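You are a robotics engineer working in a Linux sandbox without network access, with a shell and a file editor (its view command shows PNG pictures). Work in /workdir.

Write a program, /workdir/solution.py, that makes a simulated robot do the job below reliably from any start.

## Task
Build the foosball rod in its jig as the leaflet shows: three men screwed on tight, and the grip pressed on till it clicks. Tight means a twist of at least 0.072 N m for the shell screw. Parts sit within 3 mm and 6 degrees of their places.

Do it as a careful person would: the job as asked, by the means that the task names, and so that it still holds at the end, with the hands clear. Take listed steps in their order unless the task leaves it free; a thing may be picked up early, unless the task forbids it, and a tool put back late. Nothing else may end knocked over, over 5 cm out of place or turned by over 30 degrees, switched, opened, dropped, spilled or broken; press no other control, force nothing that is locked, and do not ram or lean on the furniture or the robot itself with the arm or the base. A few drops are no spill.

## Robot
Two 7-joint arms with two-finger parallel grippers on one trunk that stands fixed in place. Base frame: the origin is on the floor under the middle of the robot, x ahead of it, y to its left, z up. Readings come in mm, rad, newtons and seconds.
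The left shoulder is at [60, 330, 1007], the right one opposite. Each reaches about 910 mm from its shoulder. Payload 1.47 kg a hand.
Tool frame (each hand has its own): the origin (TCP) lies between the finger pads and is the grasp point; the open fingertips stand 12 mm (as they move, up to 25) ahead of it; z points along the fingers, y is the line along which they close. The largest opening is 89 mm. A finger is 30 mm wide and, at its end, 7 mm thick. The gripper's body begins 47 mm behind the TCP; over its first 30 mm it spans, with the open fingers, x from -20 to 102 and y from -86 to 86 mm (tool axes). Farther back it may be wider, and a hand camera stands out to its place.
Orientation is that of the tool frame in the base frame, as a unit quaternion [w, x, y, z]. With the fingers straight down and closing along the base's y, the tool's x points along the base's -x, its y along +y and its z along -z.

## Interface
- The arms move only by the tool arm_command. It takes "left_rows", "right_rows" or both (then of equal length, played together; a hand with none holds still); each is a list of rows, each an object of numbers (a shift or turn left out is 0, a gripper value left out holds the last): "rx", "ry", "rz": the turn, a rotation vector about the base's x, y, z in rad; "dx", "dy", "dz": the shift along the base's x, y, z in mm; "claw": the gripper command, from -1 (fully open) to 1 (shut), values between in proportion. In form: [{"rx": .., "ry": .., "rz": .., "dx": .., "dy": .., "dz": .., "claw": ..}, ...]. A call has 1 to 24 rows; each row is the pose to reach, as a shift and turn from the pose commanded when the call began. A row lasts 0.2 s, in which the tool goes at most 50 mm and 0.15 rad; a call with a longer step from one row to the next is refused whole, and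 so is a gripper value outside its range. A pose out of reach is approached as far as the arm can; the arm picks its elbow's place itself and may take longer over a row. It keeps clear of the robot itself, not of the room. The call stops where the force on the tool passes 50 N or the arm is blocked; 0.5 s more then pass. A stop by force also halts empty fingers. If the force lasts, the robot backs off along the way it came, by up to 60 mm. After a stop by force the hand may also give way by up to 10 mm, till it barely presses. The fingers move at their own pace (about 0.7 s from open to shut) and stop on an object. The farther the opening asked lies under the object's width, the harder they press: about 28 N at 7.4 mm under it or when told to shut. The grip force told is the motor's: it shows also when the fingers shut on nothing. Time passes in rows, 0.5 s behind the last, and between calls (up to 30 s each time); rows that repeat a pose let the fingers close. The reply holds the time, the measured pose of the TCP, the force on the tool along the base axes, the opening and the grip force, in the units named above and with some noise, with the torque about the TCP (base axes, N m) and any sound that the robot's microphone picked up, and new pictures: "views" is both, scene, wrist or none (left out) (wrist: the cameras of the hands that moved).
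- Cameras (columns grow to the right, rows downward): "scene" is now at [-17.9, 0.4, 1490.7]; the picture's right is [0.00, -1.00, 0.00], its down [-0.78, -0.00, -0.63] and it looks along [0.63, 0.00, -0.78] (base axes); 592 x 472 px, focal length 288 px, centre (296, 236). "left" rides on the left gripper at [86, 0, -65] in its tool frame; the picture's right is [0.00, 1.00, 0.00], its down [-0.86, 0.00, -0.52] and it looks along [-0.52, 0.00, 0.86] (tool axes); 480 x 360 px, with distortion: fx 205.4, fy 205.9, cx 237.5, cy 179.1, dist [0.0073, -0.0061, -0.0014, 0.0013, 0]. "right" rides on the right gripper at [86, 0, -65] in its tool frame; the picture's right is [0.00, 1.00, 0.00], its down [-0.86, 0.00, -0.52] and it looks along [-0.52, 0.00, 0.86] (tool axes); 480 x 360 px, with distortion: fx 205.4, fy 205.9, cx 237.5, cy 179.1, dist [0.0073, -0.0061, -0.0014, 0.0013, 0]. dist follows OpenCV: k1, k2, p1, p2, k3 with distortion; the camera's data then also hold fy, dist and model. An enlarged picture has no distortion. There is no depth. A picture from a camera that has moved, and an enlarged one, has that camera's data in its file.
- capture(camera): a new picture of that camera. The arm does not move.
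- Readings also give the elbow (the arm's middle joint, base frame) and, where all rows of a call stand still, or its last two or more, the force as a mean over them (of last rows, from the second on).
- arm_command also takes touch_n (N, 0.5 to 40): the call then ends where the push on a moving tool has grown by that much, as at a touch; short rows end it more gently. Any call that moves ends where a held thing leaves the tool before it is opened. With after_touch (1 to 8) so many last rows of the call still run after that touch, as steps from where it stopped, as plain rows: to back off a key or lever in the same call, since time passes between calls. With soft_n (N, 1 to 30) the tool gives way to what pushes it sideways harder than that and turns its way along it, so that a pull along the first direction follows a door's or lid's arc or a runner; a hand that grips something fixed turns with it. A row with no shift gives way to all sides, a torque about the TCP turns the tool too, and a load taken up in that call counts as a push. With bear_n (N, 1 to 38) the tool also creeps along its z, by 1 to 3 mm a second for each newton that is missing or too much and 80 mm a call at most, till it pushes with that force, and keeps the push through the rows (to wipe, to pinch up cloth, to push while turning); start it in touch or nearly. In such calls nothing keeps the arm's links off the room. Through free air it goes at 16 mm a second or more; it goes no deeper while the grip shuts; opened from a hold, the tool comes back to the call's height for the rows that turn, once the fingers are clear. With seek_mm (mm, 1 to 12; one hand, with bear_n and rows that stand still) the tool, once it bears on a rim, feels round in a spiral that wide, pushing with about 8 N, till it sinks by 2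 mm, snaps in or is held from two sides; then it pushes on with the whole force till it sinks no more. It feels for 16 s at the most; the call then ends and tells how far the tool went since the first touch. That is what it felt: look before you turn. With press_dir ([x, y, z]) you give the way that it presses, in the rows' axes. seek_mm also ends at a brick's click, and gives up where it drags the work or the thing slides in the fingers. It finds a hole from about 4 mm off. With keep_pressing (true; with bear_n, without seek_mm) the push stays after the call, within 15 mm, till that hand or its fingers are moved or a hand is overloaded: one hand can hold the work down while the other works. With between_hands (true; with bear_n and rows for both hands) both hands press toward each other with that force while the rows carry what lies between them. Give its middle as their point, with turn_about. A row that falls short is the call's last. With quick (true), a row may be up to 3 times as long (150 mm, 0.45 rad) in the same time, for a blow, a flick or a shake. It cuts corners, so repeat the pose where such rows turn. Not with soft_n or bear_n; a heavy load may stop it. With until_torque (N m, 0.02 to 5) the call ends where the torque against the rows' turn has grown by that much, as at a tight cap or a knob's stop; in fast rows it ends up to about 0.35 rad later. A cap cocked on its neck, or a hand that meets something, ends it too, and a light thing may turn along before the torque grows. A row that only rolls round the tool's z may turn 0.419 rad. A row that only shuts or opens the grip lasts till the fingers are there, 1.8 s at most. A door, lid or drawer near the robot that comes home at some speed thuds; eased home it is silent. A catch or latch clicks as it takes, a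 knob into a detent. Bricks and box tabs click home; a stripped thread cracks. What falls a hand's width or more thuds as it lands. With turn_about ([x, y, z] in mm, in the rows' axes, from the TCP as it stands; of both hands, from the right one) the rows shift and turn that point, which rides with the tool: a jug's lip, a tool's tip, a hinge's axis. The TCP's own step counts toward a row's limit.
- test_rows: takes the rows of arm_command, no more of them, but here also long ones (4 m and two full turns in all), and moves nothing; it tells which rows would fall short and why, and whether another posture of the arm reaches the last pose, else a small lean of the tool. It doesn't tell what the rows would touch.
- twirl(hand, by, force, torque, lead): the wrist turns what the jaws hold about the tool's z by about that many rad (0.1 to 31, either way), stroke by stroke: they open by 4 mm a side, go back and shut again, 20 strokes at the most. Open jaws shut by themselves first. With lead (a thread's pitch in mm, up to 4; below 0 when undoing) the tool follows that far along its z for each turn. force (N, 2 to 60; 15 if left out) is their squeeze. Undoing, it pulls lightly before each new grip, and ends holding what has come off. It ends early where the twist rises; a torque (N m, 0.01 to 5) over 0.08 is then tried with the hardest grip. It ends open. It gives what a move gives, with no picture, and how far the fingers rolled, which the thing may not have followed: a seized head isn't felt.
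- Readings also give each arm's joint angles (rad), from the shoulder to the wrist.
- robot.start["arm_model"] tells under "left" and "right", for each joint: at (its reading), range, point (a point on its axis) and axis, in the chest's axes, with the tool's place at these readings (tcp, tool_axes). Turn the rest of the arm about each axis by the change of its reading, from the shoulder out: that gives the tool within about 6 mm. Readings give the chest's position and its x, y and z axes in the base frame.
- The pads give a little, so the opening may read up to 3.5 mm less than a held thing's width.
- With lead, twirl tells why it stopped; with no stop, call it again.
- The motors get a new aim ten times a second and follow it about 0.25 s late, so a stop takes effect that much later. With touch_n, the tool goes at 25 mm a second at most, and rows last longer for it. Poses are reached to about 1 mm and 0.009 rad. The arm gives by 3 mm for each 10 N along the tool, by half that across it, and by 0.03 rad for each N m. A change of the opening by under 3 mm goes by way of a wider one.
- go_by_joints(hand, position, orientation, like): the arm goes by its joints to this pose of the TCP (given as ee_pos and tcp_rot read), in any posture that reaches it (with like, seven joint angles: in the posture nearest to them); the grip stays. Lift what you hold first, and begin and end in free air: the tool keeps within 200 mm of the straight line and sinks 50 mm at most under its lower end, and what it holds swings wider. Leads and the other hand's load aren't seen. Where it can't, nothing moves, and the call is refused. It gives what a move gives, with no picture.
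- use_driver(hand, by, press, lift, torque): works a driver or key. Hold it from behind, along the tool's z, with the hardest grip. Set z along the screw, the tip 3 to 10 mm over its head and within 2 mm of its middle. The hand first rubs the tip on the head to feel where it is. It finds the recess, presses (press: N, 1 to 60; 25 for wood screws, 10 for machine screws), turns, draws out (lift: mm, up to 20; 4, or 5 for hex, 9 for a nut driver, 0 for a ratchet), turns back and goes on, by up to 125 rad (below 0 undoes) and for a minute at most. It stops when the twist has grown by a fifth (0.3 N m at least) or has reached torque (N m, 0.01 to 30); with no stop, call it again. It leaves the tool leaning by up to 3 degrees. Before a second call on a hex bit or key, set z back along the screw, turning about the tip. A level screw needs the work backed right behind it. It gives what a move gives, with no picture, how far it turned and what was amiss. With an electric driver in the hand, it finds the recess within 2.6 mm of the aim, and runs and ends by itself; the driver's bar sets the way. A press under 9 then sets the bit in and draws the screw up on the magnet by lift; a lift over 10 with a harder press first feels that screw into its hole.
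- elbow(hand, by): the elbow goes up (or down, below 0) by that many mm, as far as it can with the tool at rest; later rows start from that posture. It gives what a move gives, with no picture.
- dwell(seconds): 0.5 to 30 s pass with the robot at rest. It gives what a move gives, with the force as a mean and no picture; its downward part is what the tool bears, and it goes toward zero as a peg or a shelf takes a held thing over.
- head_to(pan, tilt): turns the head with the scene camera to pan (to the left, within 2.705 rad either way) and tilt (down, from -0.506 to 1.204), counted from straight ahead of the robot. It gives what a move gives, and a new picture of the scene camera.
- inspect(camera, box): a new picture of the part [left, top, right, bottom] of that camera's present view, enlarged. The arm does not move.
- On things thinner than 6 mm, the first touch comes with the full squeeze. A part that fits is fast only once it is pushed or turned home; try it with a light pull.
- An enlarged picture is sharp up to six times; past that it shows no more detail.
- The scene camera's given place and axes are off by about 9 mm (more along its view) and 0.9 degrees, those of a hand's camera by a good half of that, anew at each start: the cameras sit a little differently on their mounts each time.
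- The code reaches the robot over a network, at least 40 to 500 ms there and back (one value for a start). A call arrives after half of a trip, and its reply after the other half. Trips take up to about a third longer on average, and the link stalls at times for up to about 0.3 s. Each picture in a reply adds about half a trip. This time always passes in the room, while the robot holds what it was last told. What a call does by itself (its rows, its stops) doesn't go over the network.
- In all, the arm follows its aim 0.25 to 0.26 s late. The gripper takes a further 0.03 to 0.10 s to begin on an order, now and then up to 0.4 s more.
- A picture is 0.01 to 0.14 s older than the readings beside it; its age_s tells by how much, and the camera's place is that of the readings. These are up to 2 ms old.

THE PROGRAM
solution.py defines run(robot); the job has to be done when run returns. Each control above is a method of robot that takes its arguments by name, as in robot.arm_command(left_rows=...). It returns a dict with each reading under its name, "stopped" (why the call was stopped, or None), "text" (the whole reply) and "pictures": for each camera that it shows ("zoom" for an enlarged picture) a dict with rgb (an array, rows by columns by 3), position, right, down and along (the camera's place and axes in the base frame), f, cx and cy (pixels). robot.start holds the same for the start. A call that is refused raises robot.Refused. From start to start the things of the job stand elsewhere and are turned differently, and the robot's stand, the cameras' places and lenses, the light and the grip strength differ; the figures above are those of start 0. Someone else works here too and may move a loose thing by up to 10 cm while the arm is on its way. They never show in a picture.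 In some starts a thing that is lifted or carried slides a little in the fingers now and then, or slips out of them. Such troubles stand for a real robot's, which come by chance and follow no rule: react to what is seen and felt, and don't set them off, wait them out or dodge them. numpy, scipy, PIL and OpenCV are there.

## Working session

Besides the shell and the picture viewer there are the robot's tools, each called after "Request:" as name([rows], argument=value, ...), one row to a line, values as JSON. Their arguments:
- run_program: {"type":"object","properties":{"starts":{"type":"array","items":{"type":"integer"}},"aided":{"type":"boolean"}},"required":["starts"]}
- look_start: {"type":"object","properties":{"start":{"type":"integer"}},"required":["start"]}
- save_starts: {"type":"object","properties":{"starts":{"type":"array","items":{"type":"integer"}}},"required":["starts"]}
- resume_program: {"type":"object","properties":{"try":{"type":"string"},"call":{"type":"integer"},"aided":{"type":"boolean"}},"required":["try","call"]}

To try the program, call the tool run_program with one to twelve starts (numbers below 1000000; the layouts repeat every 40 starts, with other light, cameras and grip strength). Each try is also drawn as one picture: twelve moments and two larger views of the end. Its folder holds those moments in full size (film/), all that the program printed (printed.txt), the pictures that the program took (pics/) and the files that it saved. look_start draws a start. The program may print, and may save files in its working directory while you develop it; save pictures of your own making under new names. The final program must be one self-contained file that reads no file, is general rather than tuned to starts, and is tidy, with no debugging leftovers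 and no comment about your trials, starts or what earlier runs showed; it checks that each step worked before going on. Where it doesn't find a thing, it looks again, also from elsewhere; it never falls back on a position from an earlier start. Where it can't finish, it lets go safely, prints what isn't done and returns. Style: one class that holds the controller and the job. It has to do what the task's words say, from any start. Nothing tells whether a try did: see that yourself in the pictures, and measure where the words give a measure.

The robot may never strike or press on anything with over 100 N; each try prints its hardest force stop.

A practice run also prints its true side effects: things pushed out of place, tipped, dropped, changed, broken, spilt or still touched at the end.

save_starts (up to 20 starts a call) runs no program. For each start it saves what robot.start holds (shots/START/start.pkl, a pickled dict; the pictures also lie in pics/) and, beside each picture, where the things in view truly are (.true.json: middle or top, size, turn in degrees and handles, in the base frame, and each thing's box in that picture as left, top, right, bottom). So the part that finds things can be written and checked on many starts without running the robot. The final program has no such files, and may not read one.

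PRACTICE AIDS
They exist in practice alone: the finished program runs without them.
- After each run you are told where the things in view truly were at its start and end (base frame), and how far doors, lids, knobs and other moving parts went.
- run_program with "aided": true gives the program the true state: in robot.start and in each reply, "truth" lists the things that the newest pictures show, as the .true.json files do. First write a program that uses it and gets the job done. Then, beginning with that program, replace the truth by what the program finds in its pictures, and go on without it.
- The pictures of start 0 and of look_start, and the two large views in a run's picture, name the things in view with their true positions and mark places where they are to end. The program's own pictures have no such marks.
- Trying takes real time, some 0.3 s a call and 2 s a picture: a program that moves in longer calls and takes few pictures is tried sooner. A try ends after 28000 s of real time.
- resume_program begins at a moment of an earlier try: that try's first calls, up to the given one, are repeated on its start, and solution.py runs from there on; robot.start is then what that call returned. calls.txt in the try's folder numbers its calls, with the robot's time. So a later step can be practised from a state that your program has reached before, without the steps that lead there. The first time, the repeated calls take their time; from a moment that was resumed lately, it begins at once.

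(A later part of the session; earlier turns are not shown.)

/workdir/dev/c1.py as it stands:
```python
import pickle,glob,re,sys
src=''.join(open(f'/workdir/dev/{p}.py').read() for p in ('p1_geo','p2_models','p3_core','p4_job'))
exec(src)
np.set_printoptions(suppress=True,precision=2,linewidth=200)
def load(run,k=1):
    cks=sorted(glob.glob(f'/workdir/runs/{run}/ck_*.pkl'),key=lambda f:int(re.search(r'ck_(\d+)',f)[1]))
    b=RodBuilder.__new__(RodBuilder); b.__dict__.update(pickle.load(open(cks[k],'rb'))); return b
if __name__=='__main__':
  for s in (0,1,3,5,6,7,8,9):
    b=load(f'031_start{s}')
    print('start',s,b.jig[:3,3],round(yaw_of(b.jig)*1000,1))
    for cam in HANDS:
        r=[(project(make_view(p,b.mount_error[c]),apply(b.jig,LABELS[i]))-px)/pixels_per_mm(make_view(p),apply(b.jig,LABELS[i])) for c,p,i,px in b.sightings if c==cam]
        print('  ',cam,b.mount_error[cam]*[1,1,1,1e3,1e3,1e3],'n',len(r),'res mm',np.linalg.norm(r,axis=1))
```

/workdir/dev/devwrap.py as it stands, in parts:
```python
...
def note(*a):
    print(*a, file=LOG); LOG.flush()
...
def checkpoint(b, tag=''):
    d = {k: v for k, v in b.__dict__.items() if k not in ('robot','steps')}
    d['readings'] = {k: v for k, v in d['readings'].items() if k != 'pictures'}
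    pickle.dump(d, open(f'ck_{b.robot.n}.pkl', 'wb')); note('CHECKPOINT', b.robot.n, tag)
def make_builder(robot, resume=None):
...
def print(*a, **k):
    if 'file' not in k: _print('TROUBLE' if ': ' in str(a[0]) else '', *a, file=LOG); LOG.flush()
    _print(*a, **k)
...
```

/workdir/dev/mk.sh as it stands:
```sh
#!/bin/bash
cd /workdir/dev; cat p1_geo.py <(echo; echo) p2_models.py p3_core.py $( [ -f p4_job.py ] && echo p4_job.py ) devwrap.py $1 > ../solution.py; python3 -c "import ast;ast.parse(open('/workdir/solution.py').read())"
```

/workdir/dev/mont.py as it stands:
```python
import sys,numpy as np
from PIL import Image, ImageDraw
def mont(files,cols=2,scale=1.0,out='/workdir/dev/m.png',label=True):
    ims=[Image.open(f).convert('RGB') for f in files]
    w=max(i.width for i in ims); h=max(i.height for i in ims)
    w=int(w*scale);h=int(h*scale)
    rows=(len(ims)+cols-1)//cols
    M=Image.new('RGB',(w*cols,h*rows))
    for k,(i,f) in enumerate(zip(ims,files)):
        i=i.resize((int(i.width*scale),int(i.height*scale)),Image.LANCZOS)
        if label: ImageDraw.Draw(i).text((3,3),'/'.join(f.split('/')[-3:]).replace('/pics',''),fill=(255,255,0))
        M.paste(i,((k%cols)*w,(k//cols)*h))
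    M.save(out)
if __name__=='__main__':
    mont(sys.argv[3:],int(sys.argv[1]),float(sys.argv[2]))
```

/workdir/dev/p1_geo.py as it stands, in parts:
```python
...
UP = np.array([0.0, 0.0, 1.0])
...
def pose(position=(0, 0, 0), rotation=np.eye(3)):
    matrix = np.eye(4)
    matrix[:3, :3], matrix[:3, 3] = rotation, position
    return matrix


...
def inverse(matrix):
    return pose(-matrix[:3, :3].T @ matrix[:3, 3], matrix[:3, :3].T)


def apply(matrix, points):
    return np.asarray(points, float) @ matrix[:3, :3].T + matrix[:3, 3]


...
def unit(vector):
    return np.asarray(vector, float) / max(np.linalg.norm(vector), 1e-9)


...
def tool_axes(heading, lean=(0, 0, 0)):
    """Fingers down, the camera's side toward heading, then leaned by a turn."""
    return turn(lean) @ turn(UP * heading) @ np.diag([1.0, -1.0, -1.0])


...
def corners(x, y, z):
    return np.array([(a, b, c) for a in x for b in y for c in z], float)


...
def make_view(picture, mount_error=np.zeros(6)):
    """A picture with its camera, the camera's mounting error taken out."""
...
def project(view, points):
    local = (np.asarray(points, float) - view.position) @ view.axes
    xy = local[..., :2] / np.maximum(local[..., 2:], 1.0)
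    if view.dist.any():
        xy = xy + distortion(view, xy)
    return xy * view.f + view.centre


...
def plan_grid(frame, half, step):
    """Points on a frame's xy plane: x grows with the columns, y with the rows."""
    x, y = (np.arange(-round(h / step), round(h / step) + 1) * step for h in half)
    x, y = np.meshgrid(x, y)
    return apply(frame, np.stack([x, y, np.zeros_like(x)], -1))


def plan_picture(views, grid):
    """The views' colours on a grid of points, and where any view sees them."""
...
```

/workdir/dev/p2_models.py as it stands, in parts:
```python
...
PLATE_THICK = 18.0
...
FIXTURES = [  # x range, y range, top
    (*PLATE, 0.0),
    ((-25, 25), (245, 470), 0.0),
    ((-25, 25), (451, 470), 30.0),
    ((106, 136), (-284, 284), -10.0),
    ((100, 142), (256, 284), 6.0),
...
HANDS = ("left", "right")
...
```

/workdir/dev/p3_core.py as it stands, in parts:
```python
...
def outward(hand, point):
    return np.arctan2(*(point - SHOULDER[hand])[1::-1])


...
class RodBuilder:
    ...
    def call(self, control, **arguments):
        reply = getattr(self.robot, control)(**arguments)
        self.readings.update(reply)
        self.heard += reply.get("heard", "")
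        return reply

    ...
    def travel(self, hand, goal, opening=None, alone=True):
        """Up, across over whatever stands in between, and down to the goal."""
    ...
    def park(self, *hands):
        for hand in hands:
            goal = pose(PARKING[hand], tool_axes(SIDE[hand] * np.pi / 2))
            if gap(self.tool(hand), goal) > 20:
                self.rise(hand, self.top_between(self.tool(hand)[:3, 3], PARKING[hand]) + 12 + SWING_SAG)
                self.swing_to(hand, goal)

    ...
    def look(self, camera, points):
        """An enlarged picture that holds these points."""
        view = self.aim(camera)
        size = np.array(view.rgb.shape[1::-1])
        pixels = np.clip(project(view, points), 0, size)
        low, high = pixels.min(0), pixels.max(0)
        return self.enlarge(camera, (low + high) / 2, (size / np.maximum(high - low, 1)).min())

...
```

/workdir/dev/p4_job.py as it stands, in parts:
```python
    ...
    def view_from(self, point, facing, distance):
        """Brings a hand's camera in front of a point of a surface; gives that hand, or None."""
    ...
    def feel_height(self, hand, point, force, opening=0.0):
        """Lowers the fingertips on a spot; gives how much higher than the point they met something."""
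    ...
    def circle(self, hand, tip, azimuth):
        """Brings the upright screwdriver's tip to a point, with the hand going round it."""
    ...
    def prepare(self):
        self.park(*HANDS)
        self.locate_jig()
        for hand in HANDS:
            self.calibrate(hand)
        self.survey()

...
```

```bash
cd /workdir/dev; cat > x15.py <<'E'
def run(robot):
    b = make_builder(robot)
    b.prepare(); checkpoint(b)
    out = []
    for p in [(121,270,0),(121,-270,0),(121,100,-15),(-148,135,-5),(0,440,0),(-60,-240,0),(30,230,0),(-10,0,0)]:
        for facing in (UP, unit(UP+b.jig[:3,1]*-0.8*np.sign(p[1]+1))):
            w = apply(b.jig, p)
            hand = b.view_from(w, facing, 210)
            if hand:
                b.call('dwell', seconds=0.5)
                out.append((p, b.look(hand, w + corners((-80,80),(-80,80),[0]))))
    pickle.dump((b.jig, out), open('fix.pkl','wb'))
    for p in [(-148,135,-4),(-148,185,-4),(0,300,0),(-60,-100,0),(0,461,30),(-190,135,-18)]:
        w = apply(b.jig, p)
        hand = 'left' if p[1] > 0 else 'right'
        b.travel(hand, pose(w+UP*70, tool_axes(outward(hand, w))), 0)
        note('AT', p); b.feel_height(hand, w, 2)
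    b.park(*HANDS)
E
./mk.sh x15.py
```

```text
(no output)
```

Request:
run_program(starts=[2])

```text
start 2: the program ran to its end; ended at 233 s after 163 calls; force stops 0; side effects: none; picture: runs/036_start2/film.png
truly, at the start (base frame, mm): foosball man back shell middle [520.0, 176.0, 749.0], turned -88.0 degrees; foosball man front shell middle [498.0, -425.0, 746.0], turned 111.0 degrees; foosball man back shell middle [525.0, 234.0, 749.0], turned -90.0 degrees; foosball man front shell middle [517.0, -523.0, 746.0], turned 95.0 degrees; foosball man back shell middle [520.0, 333.0, 749.0], turned 165.0 degrees; foosball man front shell middle [544.0, -645.0, 746.0], turned -108.0 degrees; spare foosball rod middle [764.0, -130.0, 760.0], turned -180.0 degrees; shell screw middle [452.0, -46.0, 753.0], turned -68.0 degrees; shell screw middle [462.0, -14.0, 753.0], turned 54.0 degrees; shell screw middle [727.0, -141.0, 753.0], turned 114.0 degrees; rod grip middle [696.0, -493.0, 756.0], turned -6.0 degrees; cross screwdriver middle [482.0, -206.0, 755.0], turned 94.0 degrees
truly, at the end (base frame, mm): foosball man back shell middle [520.0, 176.0, 749.0], turned -88.0 degrees; foosball man front shell middle [498.0, -425.0, 746.0], turned 111.0 degrees; foosball man back shell middle [525.0, 234.0, 749.0], turned -90.0 degrees; foosball man front shell middle [517.0, -523.0, 746.0], turned 95.0 degrees; foosball man back shell middle [520.0, 333.0, 749.0], turned 165.0 degrees; foosball man front shell middle [544.0, -645.0, 746.0], turned -108.0 degrees; spare foosball rod middle [764.0, -130.0, 760.0], turned -180.0 degrees; shell screw middle [452.0, -46.0, 753.0], turned -68.0 degrees; shell screw middle [465.0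, -26.0, 743.0], turned 22.0 degrees; shell screw middle [727.0, -141.0, 753.0], turned 114.0 degrees; rod grip middle [696.0, -493.0, 756.0], turned -6.0 degrees
```

```bash
cd /workdir; grep -E "^AT|HEIGHT|CAL|SURVEY" runs/036*/log.txt; cat > dev/f1.py <<'E'
from c1 import *
jig,out=pickle.load(open('/workdir/runs/036_start2/fix.pkl','rb'))
for i,(p,v) in enumerate(out):
    im=cv2.resize(v.rgb,None,fx=2,fy=2,interpolation=cv2.INTER_CUBIC)
    for x,y,top in FIXTURES:
        c=corners(x,y,(-PLATE_THICK if top<3.4 or top>3.6 else 0,top))
        for a in range(8):
            for b in range(a):
                if bin(a^b).count('1')==1:
                    pts=project(v,apply(jig,np.linspace(c[a],c[b],60)))*2+.5
                    loc=(apply(jig,np.linspace(c[a],c[b],60))-v.position)@v.axes
                    for q,l in zip(pts,loc):
                        if l[2]>60 and abs(q).max()<3000: cv2.circle(im,tuple(np.round(q).astype(int)),1,(0,255,0),-1)
    cv2.imwrite(f'/workdir/dev/fx_{i:02d}.png',im[...,::-1])
print(len(out))
E
cd dev; python3 f1.py; python3 mont.py 2 0.8 fx_00.png fx_01.png fx_04.png fx_05.png
```

```text
CAL [ 642.77 -130.19  757.74] -0.0025 [10.34  0.04  4.74 -1.58  6.38 14.31]
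CAL [ 643.02 -129.7   758.6 ] 0.0002 [  8.19  -2.53  -6.73   1.18   6.41 -11.12]
SURVEY [('driver', -160, -113, 0.94), ('back', -113, 363, 1.0), ('back', -124, 457, 1.0), ('grip', 53, -363, 0.99), ('back', -118, 306, 0.99), ('front', -149, -296, 0.97), ('front', -94, -516, 0.96), ('front', -131, -393, 0.96), ('screw', -181, 116, 0.82), ('screw', -191, 84, 0.75), ('screw', 86, -12, 0.73)] 7529
AT (-148, 135, -4)
HEIGHT -2.57
AT (-148, 185, -4)
HEIGHT -2.43
AT (0, 300, 0)
HEIGHT -1.6
AT (-60, -100, 0)
HEIGHT -1.35
AT (0, 461, 30)
HEIGHT -1.55
AT (-190, 135, -18)
HEIGHT -1.42
16
```

View /workdir/dev/m.png

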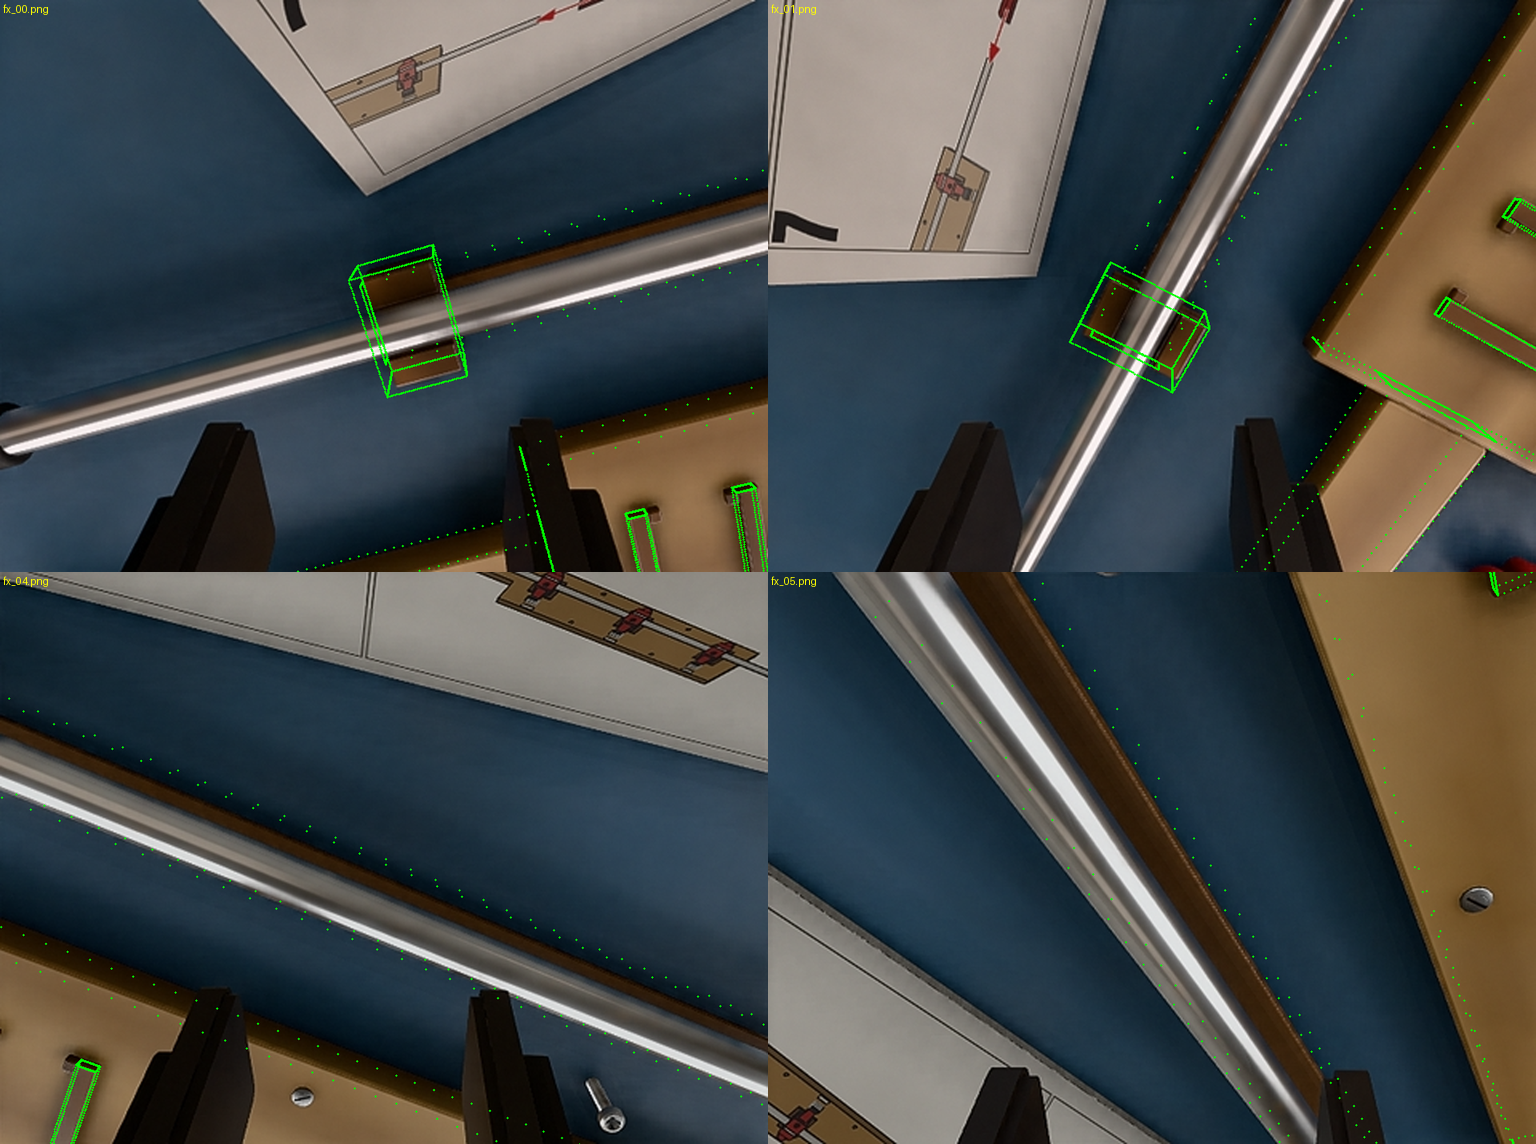

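```bash
cd /workdir/dev; python3 mont.py 2 0.8 fx_06.png fx_09.png fx_12.png fx_14.png
```

```text
(no output)
```

View /workdir/dev/m.png

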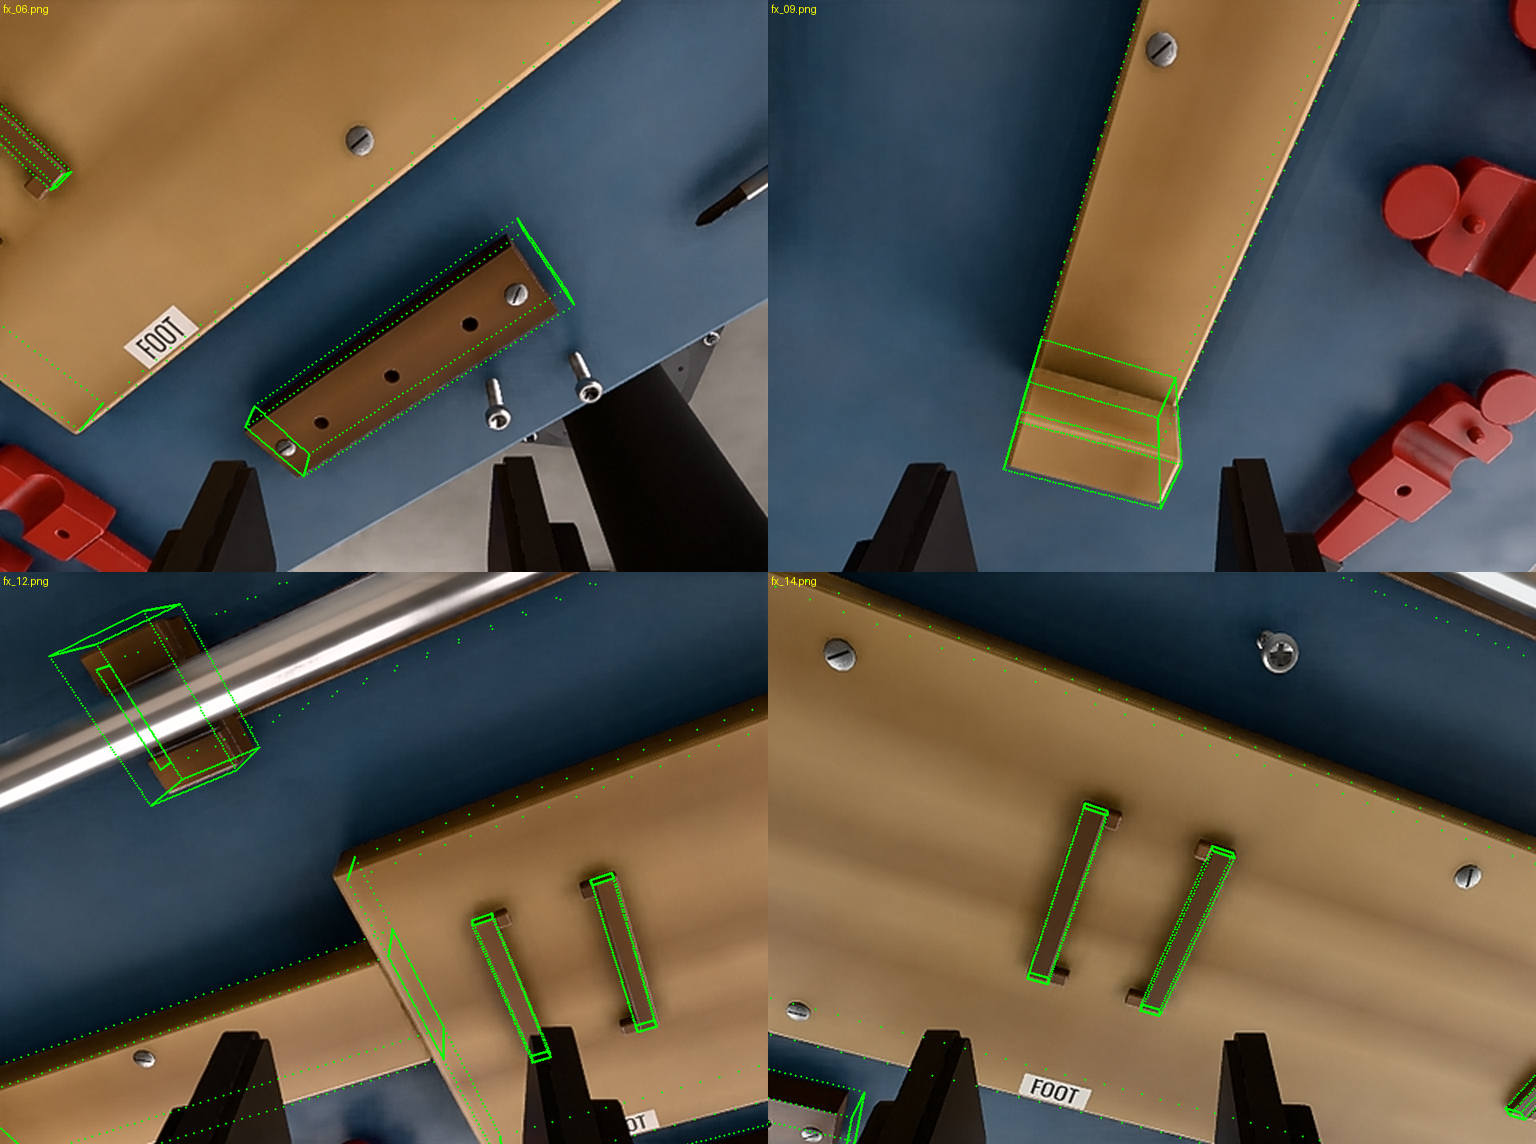

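```bash
cd /workdir/dev; cat > f2.py <<'E'
from c1 import *
jig,out=pickle.load(open('/workdir/runs/036_start2/fix.pkl','rb'))
def planview(i,c,z,half=(40,40),step=0.2):
    v=out[i][1]; v.hidden=[]
    g=plan_grid(jig@pose((*c,z)),half,step); im,_=plan_picture([v],g); im=np.clip(255*(im/255)**0.7,0,255).astype(np.uint8).copy()
    for k in range(-600,600,10):
        if abs(k-c[0])<half[0]:
            u=int(round((k-c[0]+half[0])/step)); im[::6,u]=(0,255,0); cv2.putText(im,str(k),(u-10,12),0,0.35,(255,255,0),1)
        if abs(k-c[1])<half[1]:
            u=int(round((k-c[1]+half[1])/step)); im[u,::6]=(0,255,0); cv2.putText(im,str(k),(0,u+4),0,0.35,(255,255,0),1)
    cv2.putText(im,f'{i} z{z} cam {np.round(apply(inverse(jig),v.position))}',(30,390),0,0.4,(255,255,255),1)
    return im
L=[(0,(121,270),4),(1,(121,270),4),(12,(121,270),4),(2,(121,-270),4),(4,(121,100),-15),(5,(121,100),-15),(12,(40,240),0),(10,(-75,-235),0),(6,(-148,100),-5),(6,(-148,170),-5),(9,(0,450),30),(8,(0,450),30)]
ims=[planview(*l) for l in L]
cv2.imwrite('m.png',np.vstack([np.hstack(ims[i:i+4]) for i in (0,4,8)])[...,::-1])
E
python3 f2.py
python3 - <<'E'
import json,glob
for f in sorted(glob.glob('/workdir/shots/*/pics/000_scene.true.json'),key=lambda f:int(f.split('/')[3])):
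    d=json.load(open(f)); th=[v for v in d.values() if isinstance(v,list)][0]
    rod=[t for t in th if 'rod' in t['name'] and 'grip' not in t['name']]
    if rod: print(f.split('/')[3],[(int(t['centre'][0]-rod[0]['centre'][0]+121),int(t['centre'][1]-rod[0]['centre'][1]),int(t['centre'][2])) for t in th if t['name']=='shell screw'],end='; ')
E
```

```text
0 [(-124, 378, 753), (-174, 58, 753), (78, 148, 753)]; 1 [(-170, 176, 753), (-202, -158, 753), (70, 358, 753)]; 2 [(-191, 84, 753), (-181, 116, 753), (84, -11, 753)]; 3 [(-72, 503, 753), (-147, -243, 753), (-161, 31, 753)]; 4 [(-207, 387, 753), (-195, 139, 753), (79, 235, 753)]; 5 [(87, 303, 753), (167, 33, 753), (-203, 232, 753)]; 6 [(78, 3, 753), (-143, 237, 753), (-158, 45, 753)]; 7 [(-195, 428, 753), (-178, 218, 753), (-164, 25, 753)]; 8 [(-179, 111, 753), (-118, 159, 753), (-164, 322, 753)]; 9 [(-181, 182, 753), (161, 221, 753), (-113, 66, 753)]; 10 [(60, 307, 753), (-200, 160, 753)]; 11 [(-201, -76, 753), (-128, 120, 753), (-202, -115, 753)]; 12 [(-128, 186, 753), (-191, 365, 753), (-207, 190, 753)]; 13 [(-123, -7, 753), (-178, 146, 753), (160, 162, 753)]; 14 [(-176, 15, 753), (-183, 253, 753), (-182, 159, 753)]; 15 [(-178, 187, 753), (-192, 504, 753), (-181, -20, 753)]; 16 [(-169, 33, 753), (-146, 211, 753), (-184, 85, 753)]; 17 [(-174, 167, 753), (82, 148, 753), (86, -92, 753)]; 18 [(-117, -7, 753), (-196, 54, 753)]; 19 [(57, 451, 753), (-173, 254, 753), (-109, 90, 753)]; 20 [(-156, 403, 753), (-202, -173, 753), (167, 251, 753)]; 21 [(-186, -38, 753), (-185, -130, 753), (-190, 130, 753)]; 22 [(-181, 199, 753), (75, -53, 753), (-170, 91, 753)]; 23 [(-65, 298, 753), (60, 312, 753), (-132, 209, 753)]; 24 [(-125, 227, 753), (-149, 473, 753), (68, 297, 753)]; 25 [(-157, 28, 753), (-107, 397, 753), (84, -27, 753)]; 26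 [(-175, 215, 753), (-167, 117, 753), (174, 5, 753)]; 27 [(-197, 228, 753), (-181, 142, 753), (-130, 179, 753)]; 28 [(-138, 224, 753), (-123, 2, 753), (80, 326, 753)]; 29 [(-130, 199, 753), (-129, 76, 753), (-181, -38, 753)]; 
```

View /workdir/dev/m.png

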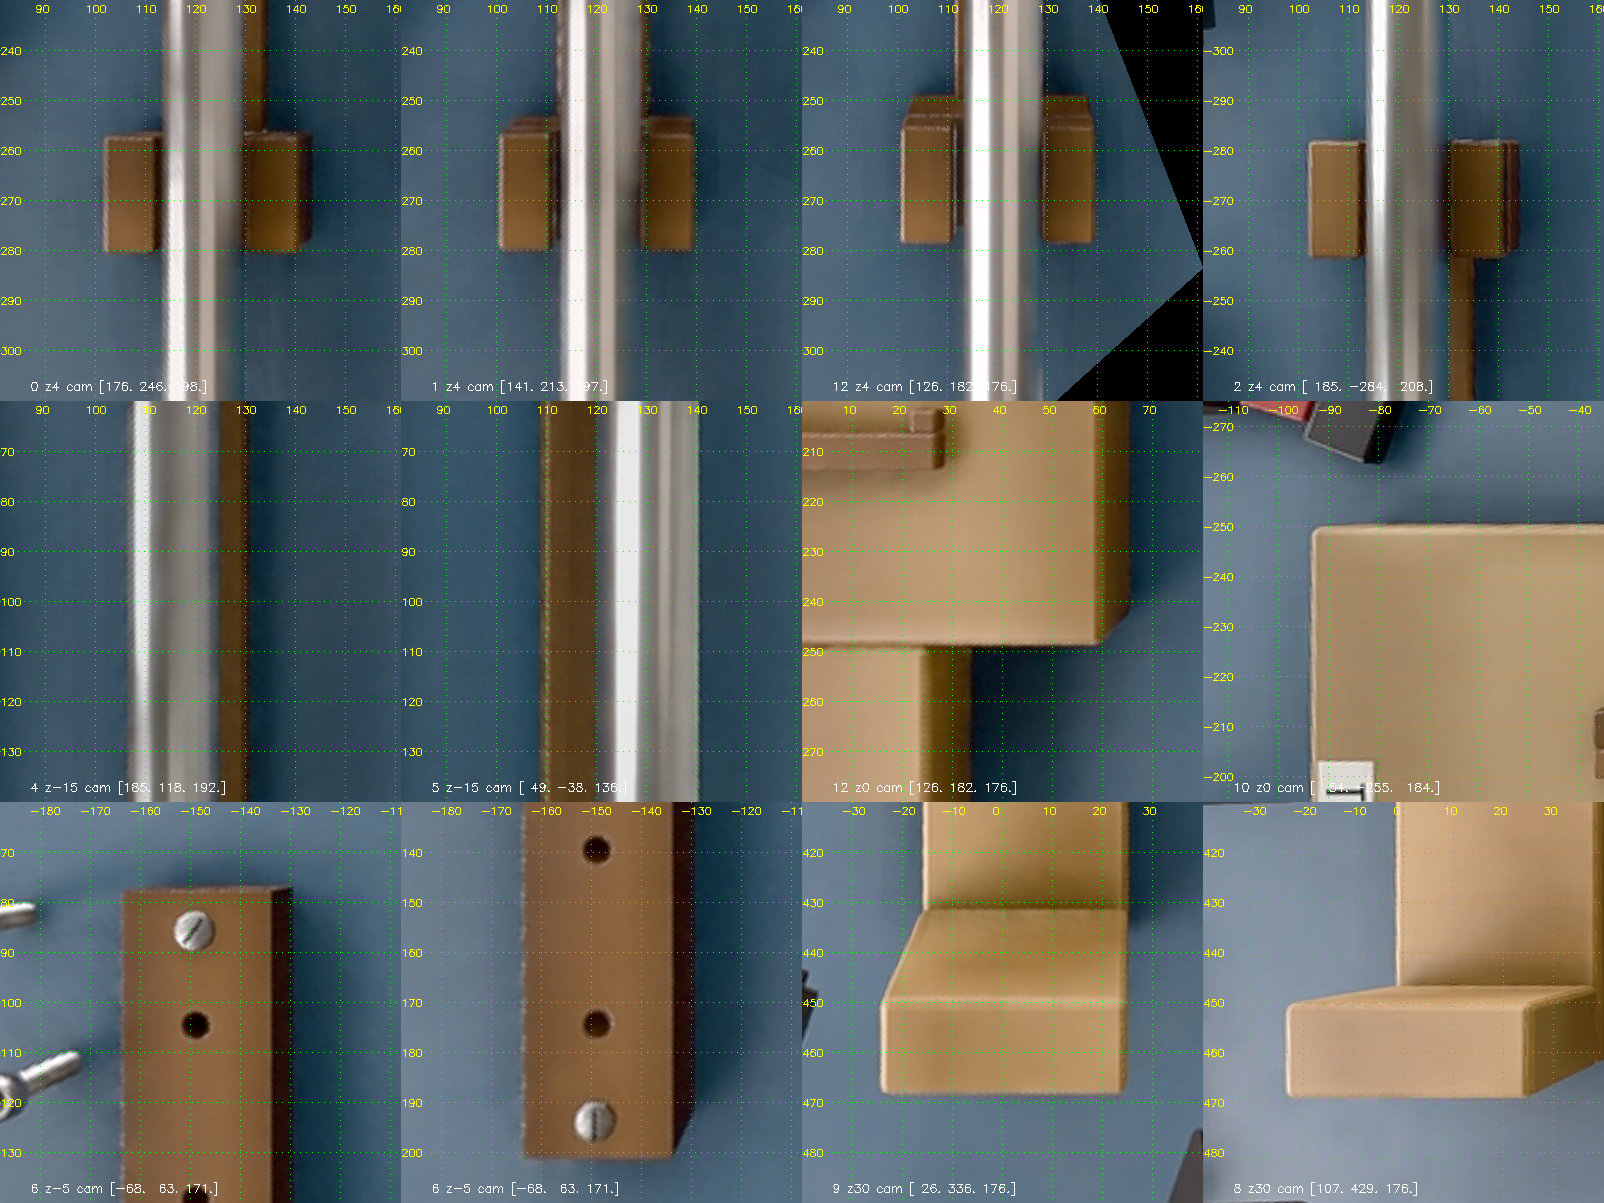

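```bash
cd /workdir/dev; cat > f3.py <<'E'
from c1 import *
ims=[]
for run in sorted(glob.glob('/workdir/runs/035_start*')):
    best=None
    for f in sorted(glob.glob(run+'/pics/*_zoom.json')):
        import json
        d=json.load(open(f)); 
        if abs(d['position'][2]-1490)<60: continue
        b=load(run.split('/')[-1],1) if best is None else b
        best=best or (0,)
        d['rgb']=np.zeros((360,480,3),np.uint8)
        n=int(f.split('/')[-1][:3])
        if n>56: break
        v=make_view(d,b.mount_error['left' if n<29 else 'right'])
    # use the scene survey pictures instead
    vs=[]
    for f in sorted(glob.glob(run+'/pics/*_zoom.json')):
        d=json.load(open(f)); n=int(f.split('/')[-1][:3])
        if abs(d['position'][2]-1490)<60 and 40<n<75:
            d['rgb']=cv2.imread(f[:-4]+'png')[...,::-1].copy(); vs.append(make_view(d,b.mount_error['scene']))
    half=(30,80);step=0.4;c=(-149,140)
    g=plan_grid(b.jig@pose((*c,-5)),half,step); im,_=plan_picture(vs,g); im=im.astype(np.uint8).copy()
    cv2.rectangle(im,(int(15/step),int(18/step)),(int(45/step),int(142/step)),(0,255,0),1)
    ims.append(im)
cv2.imwrite('m.png',np.hstack(ims)[...,::-1])
E
python3 f3.py
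```

```text
(no output)
```

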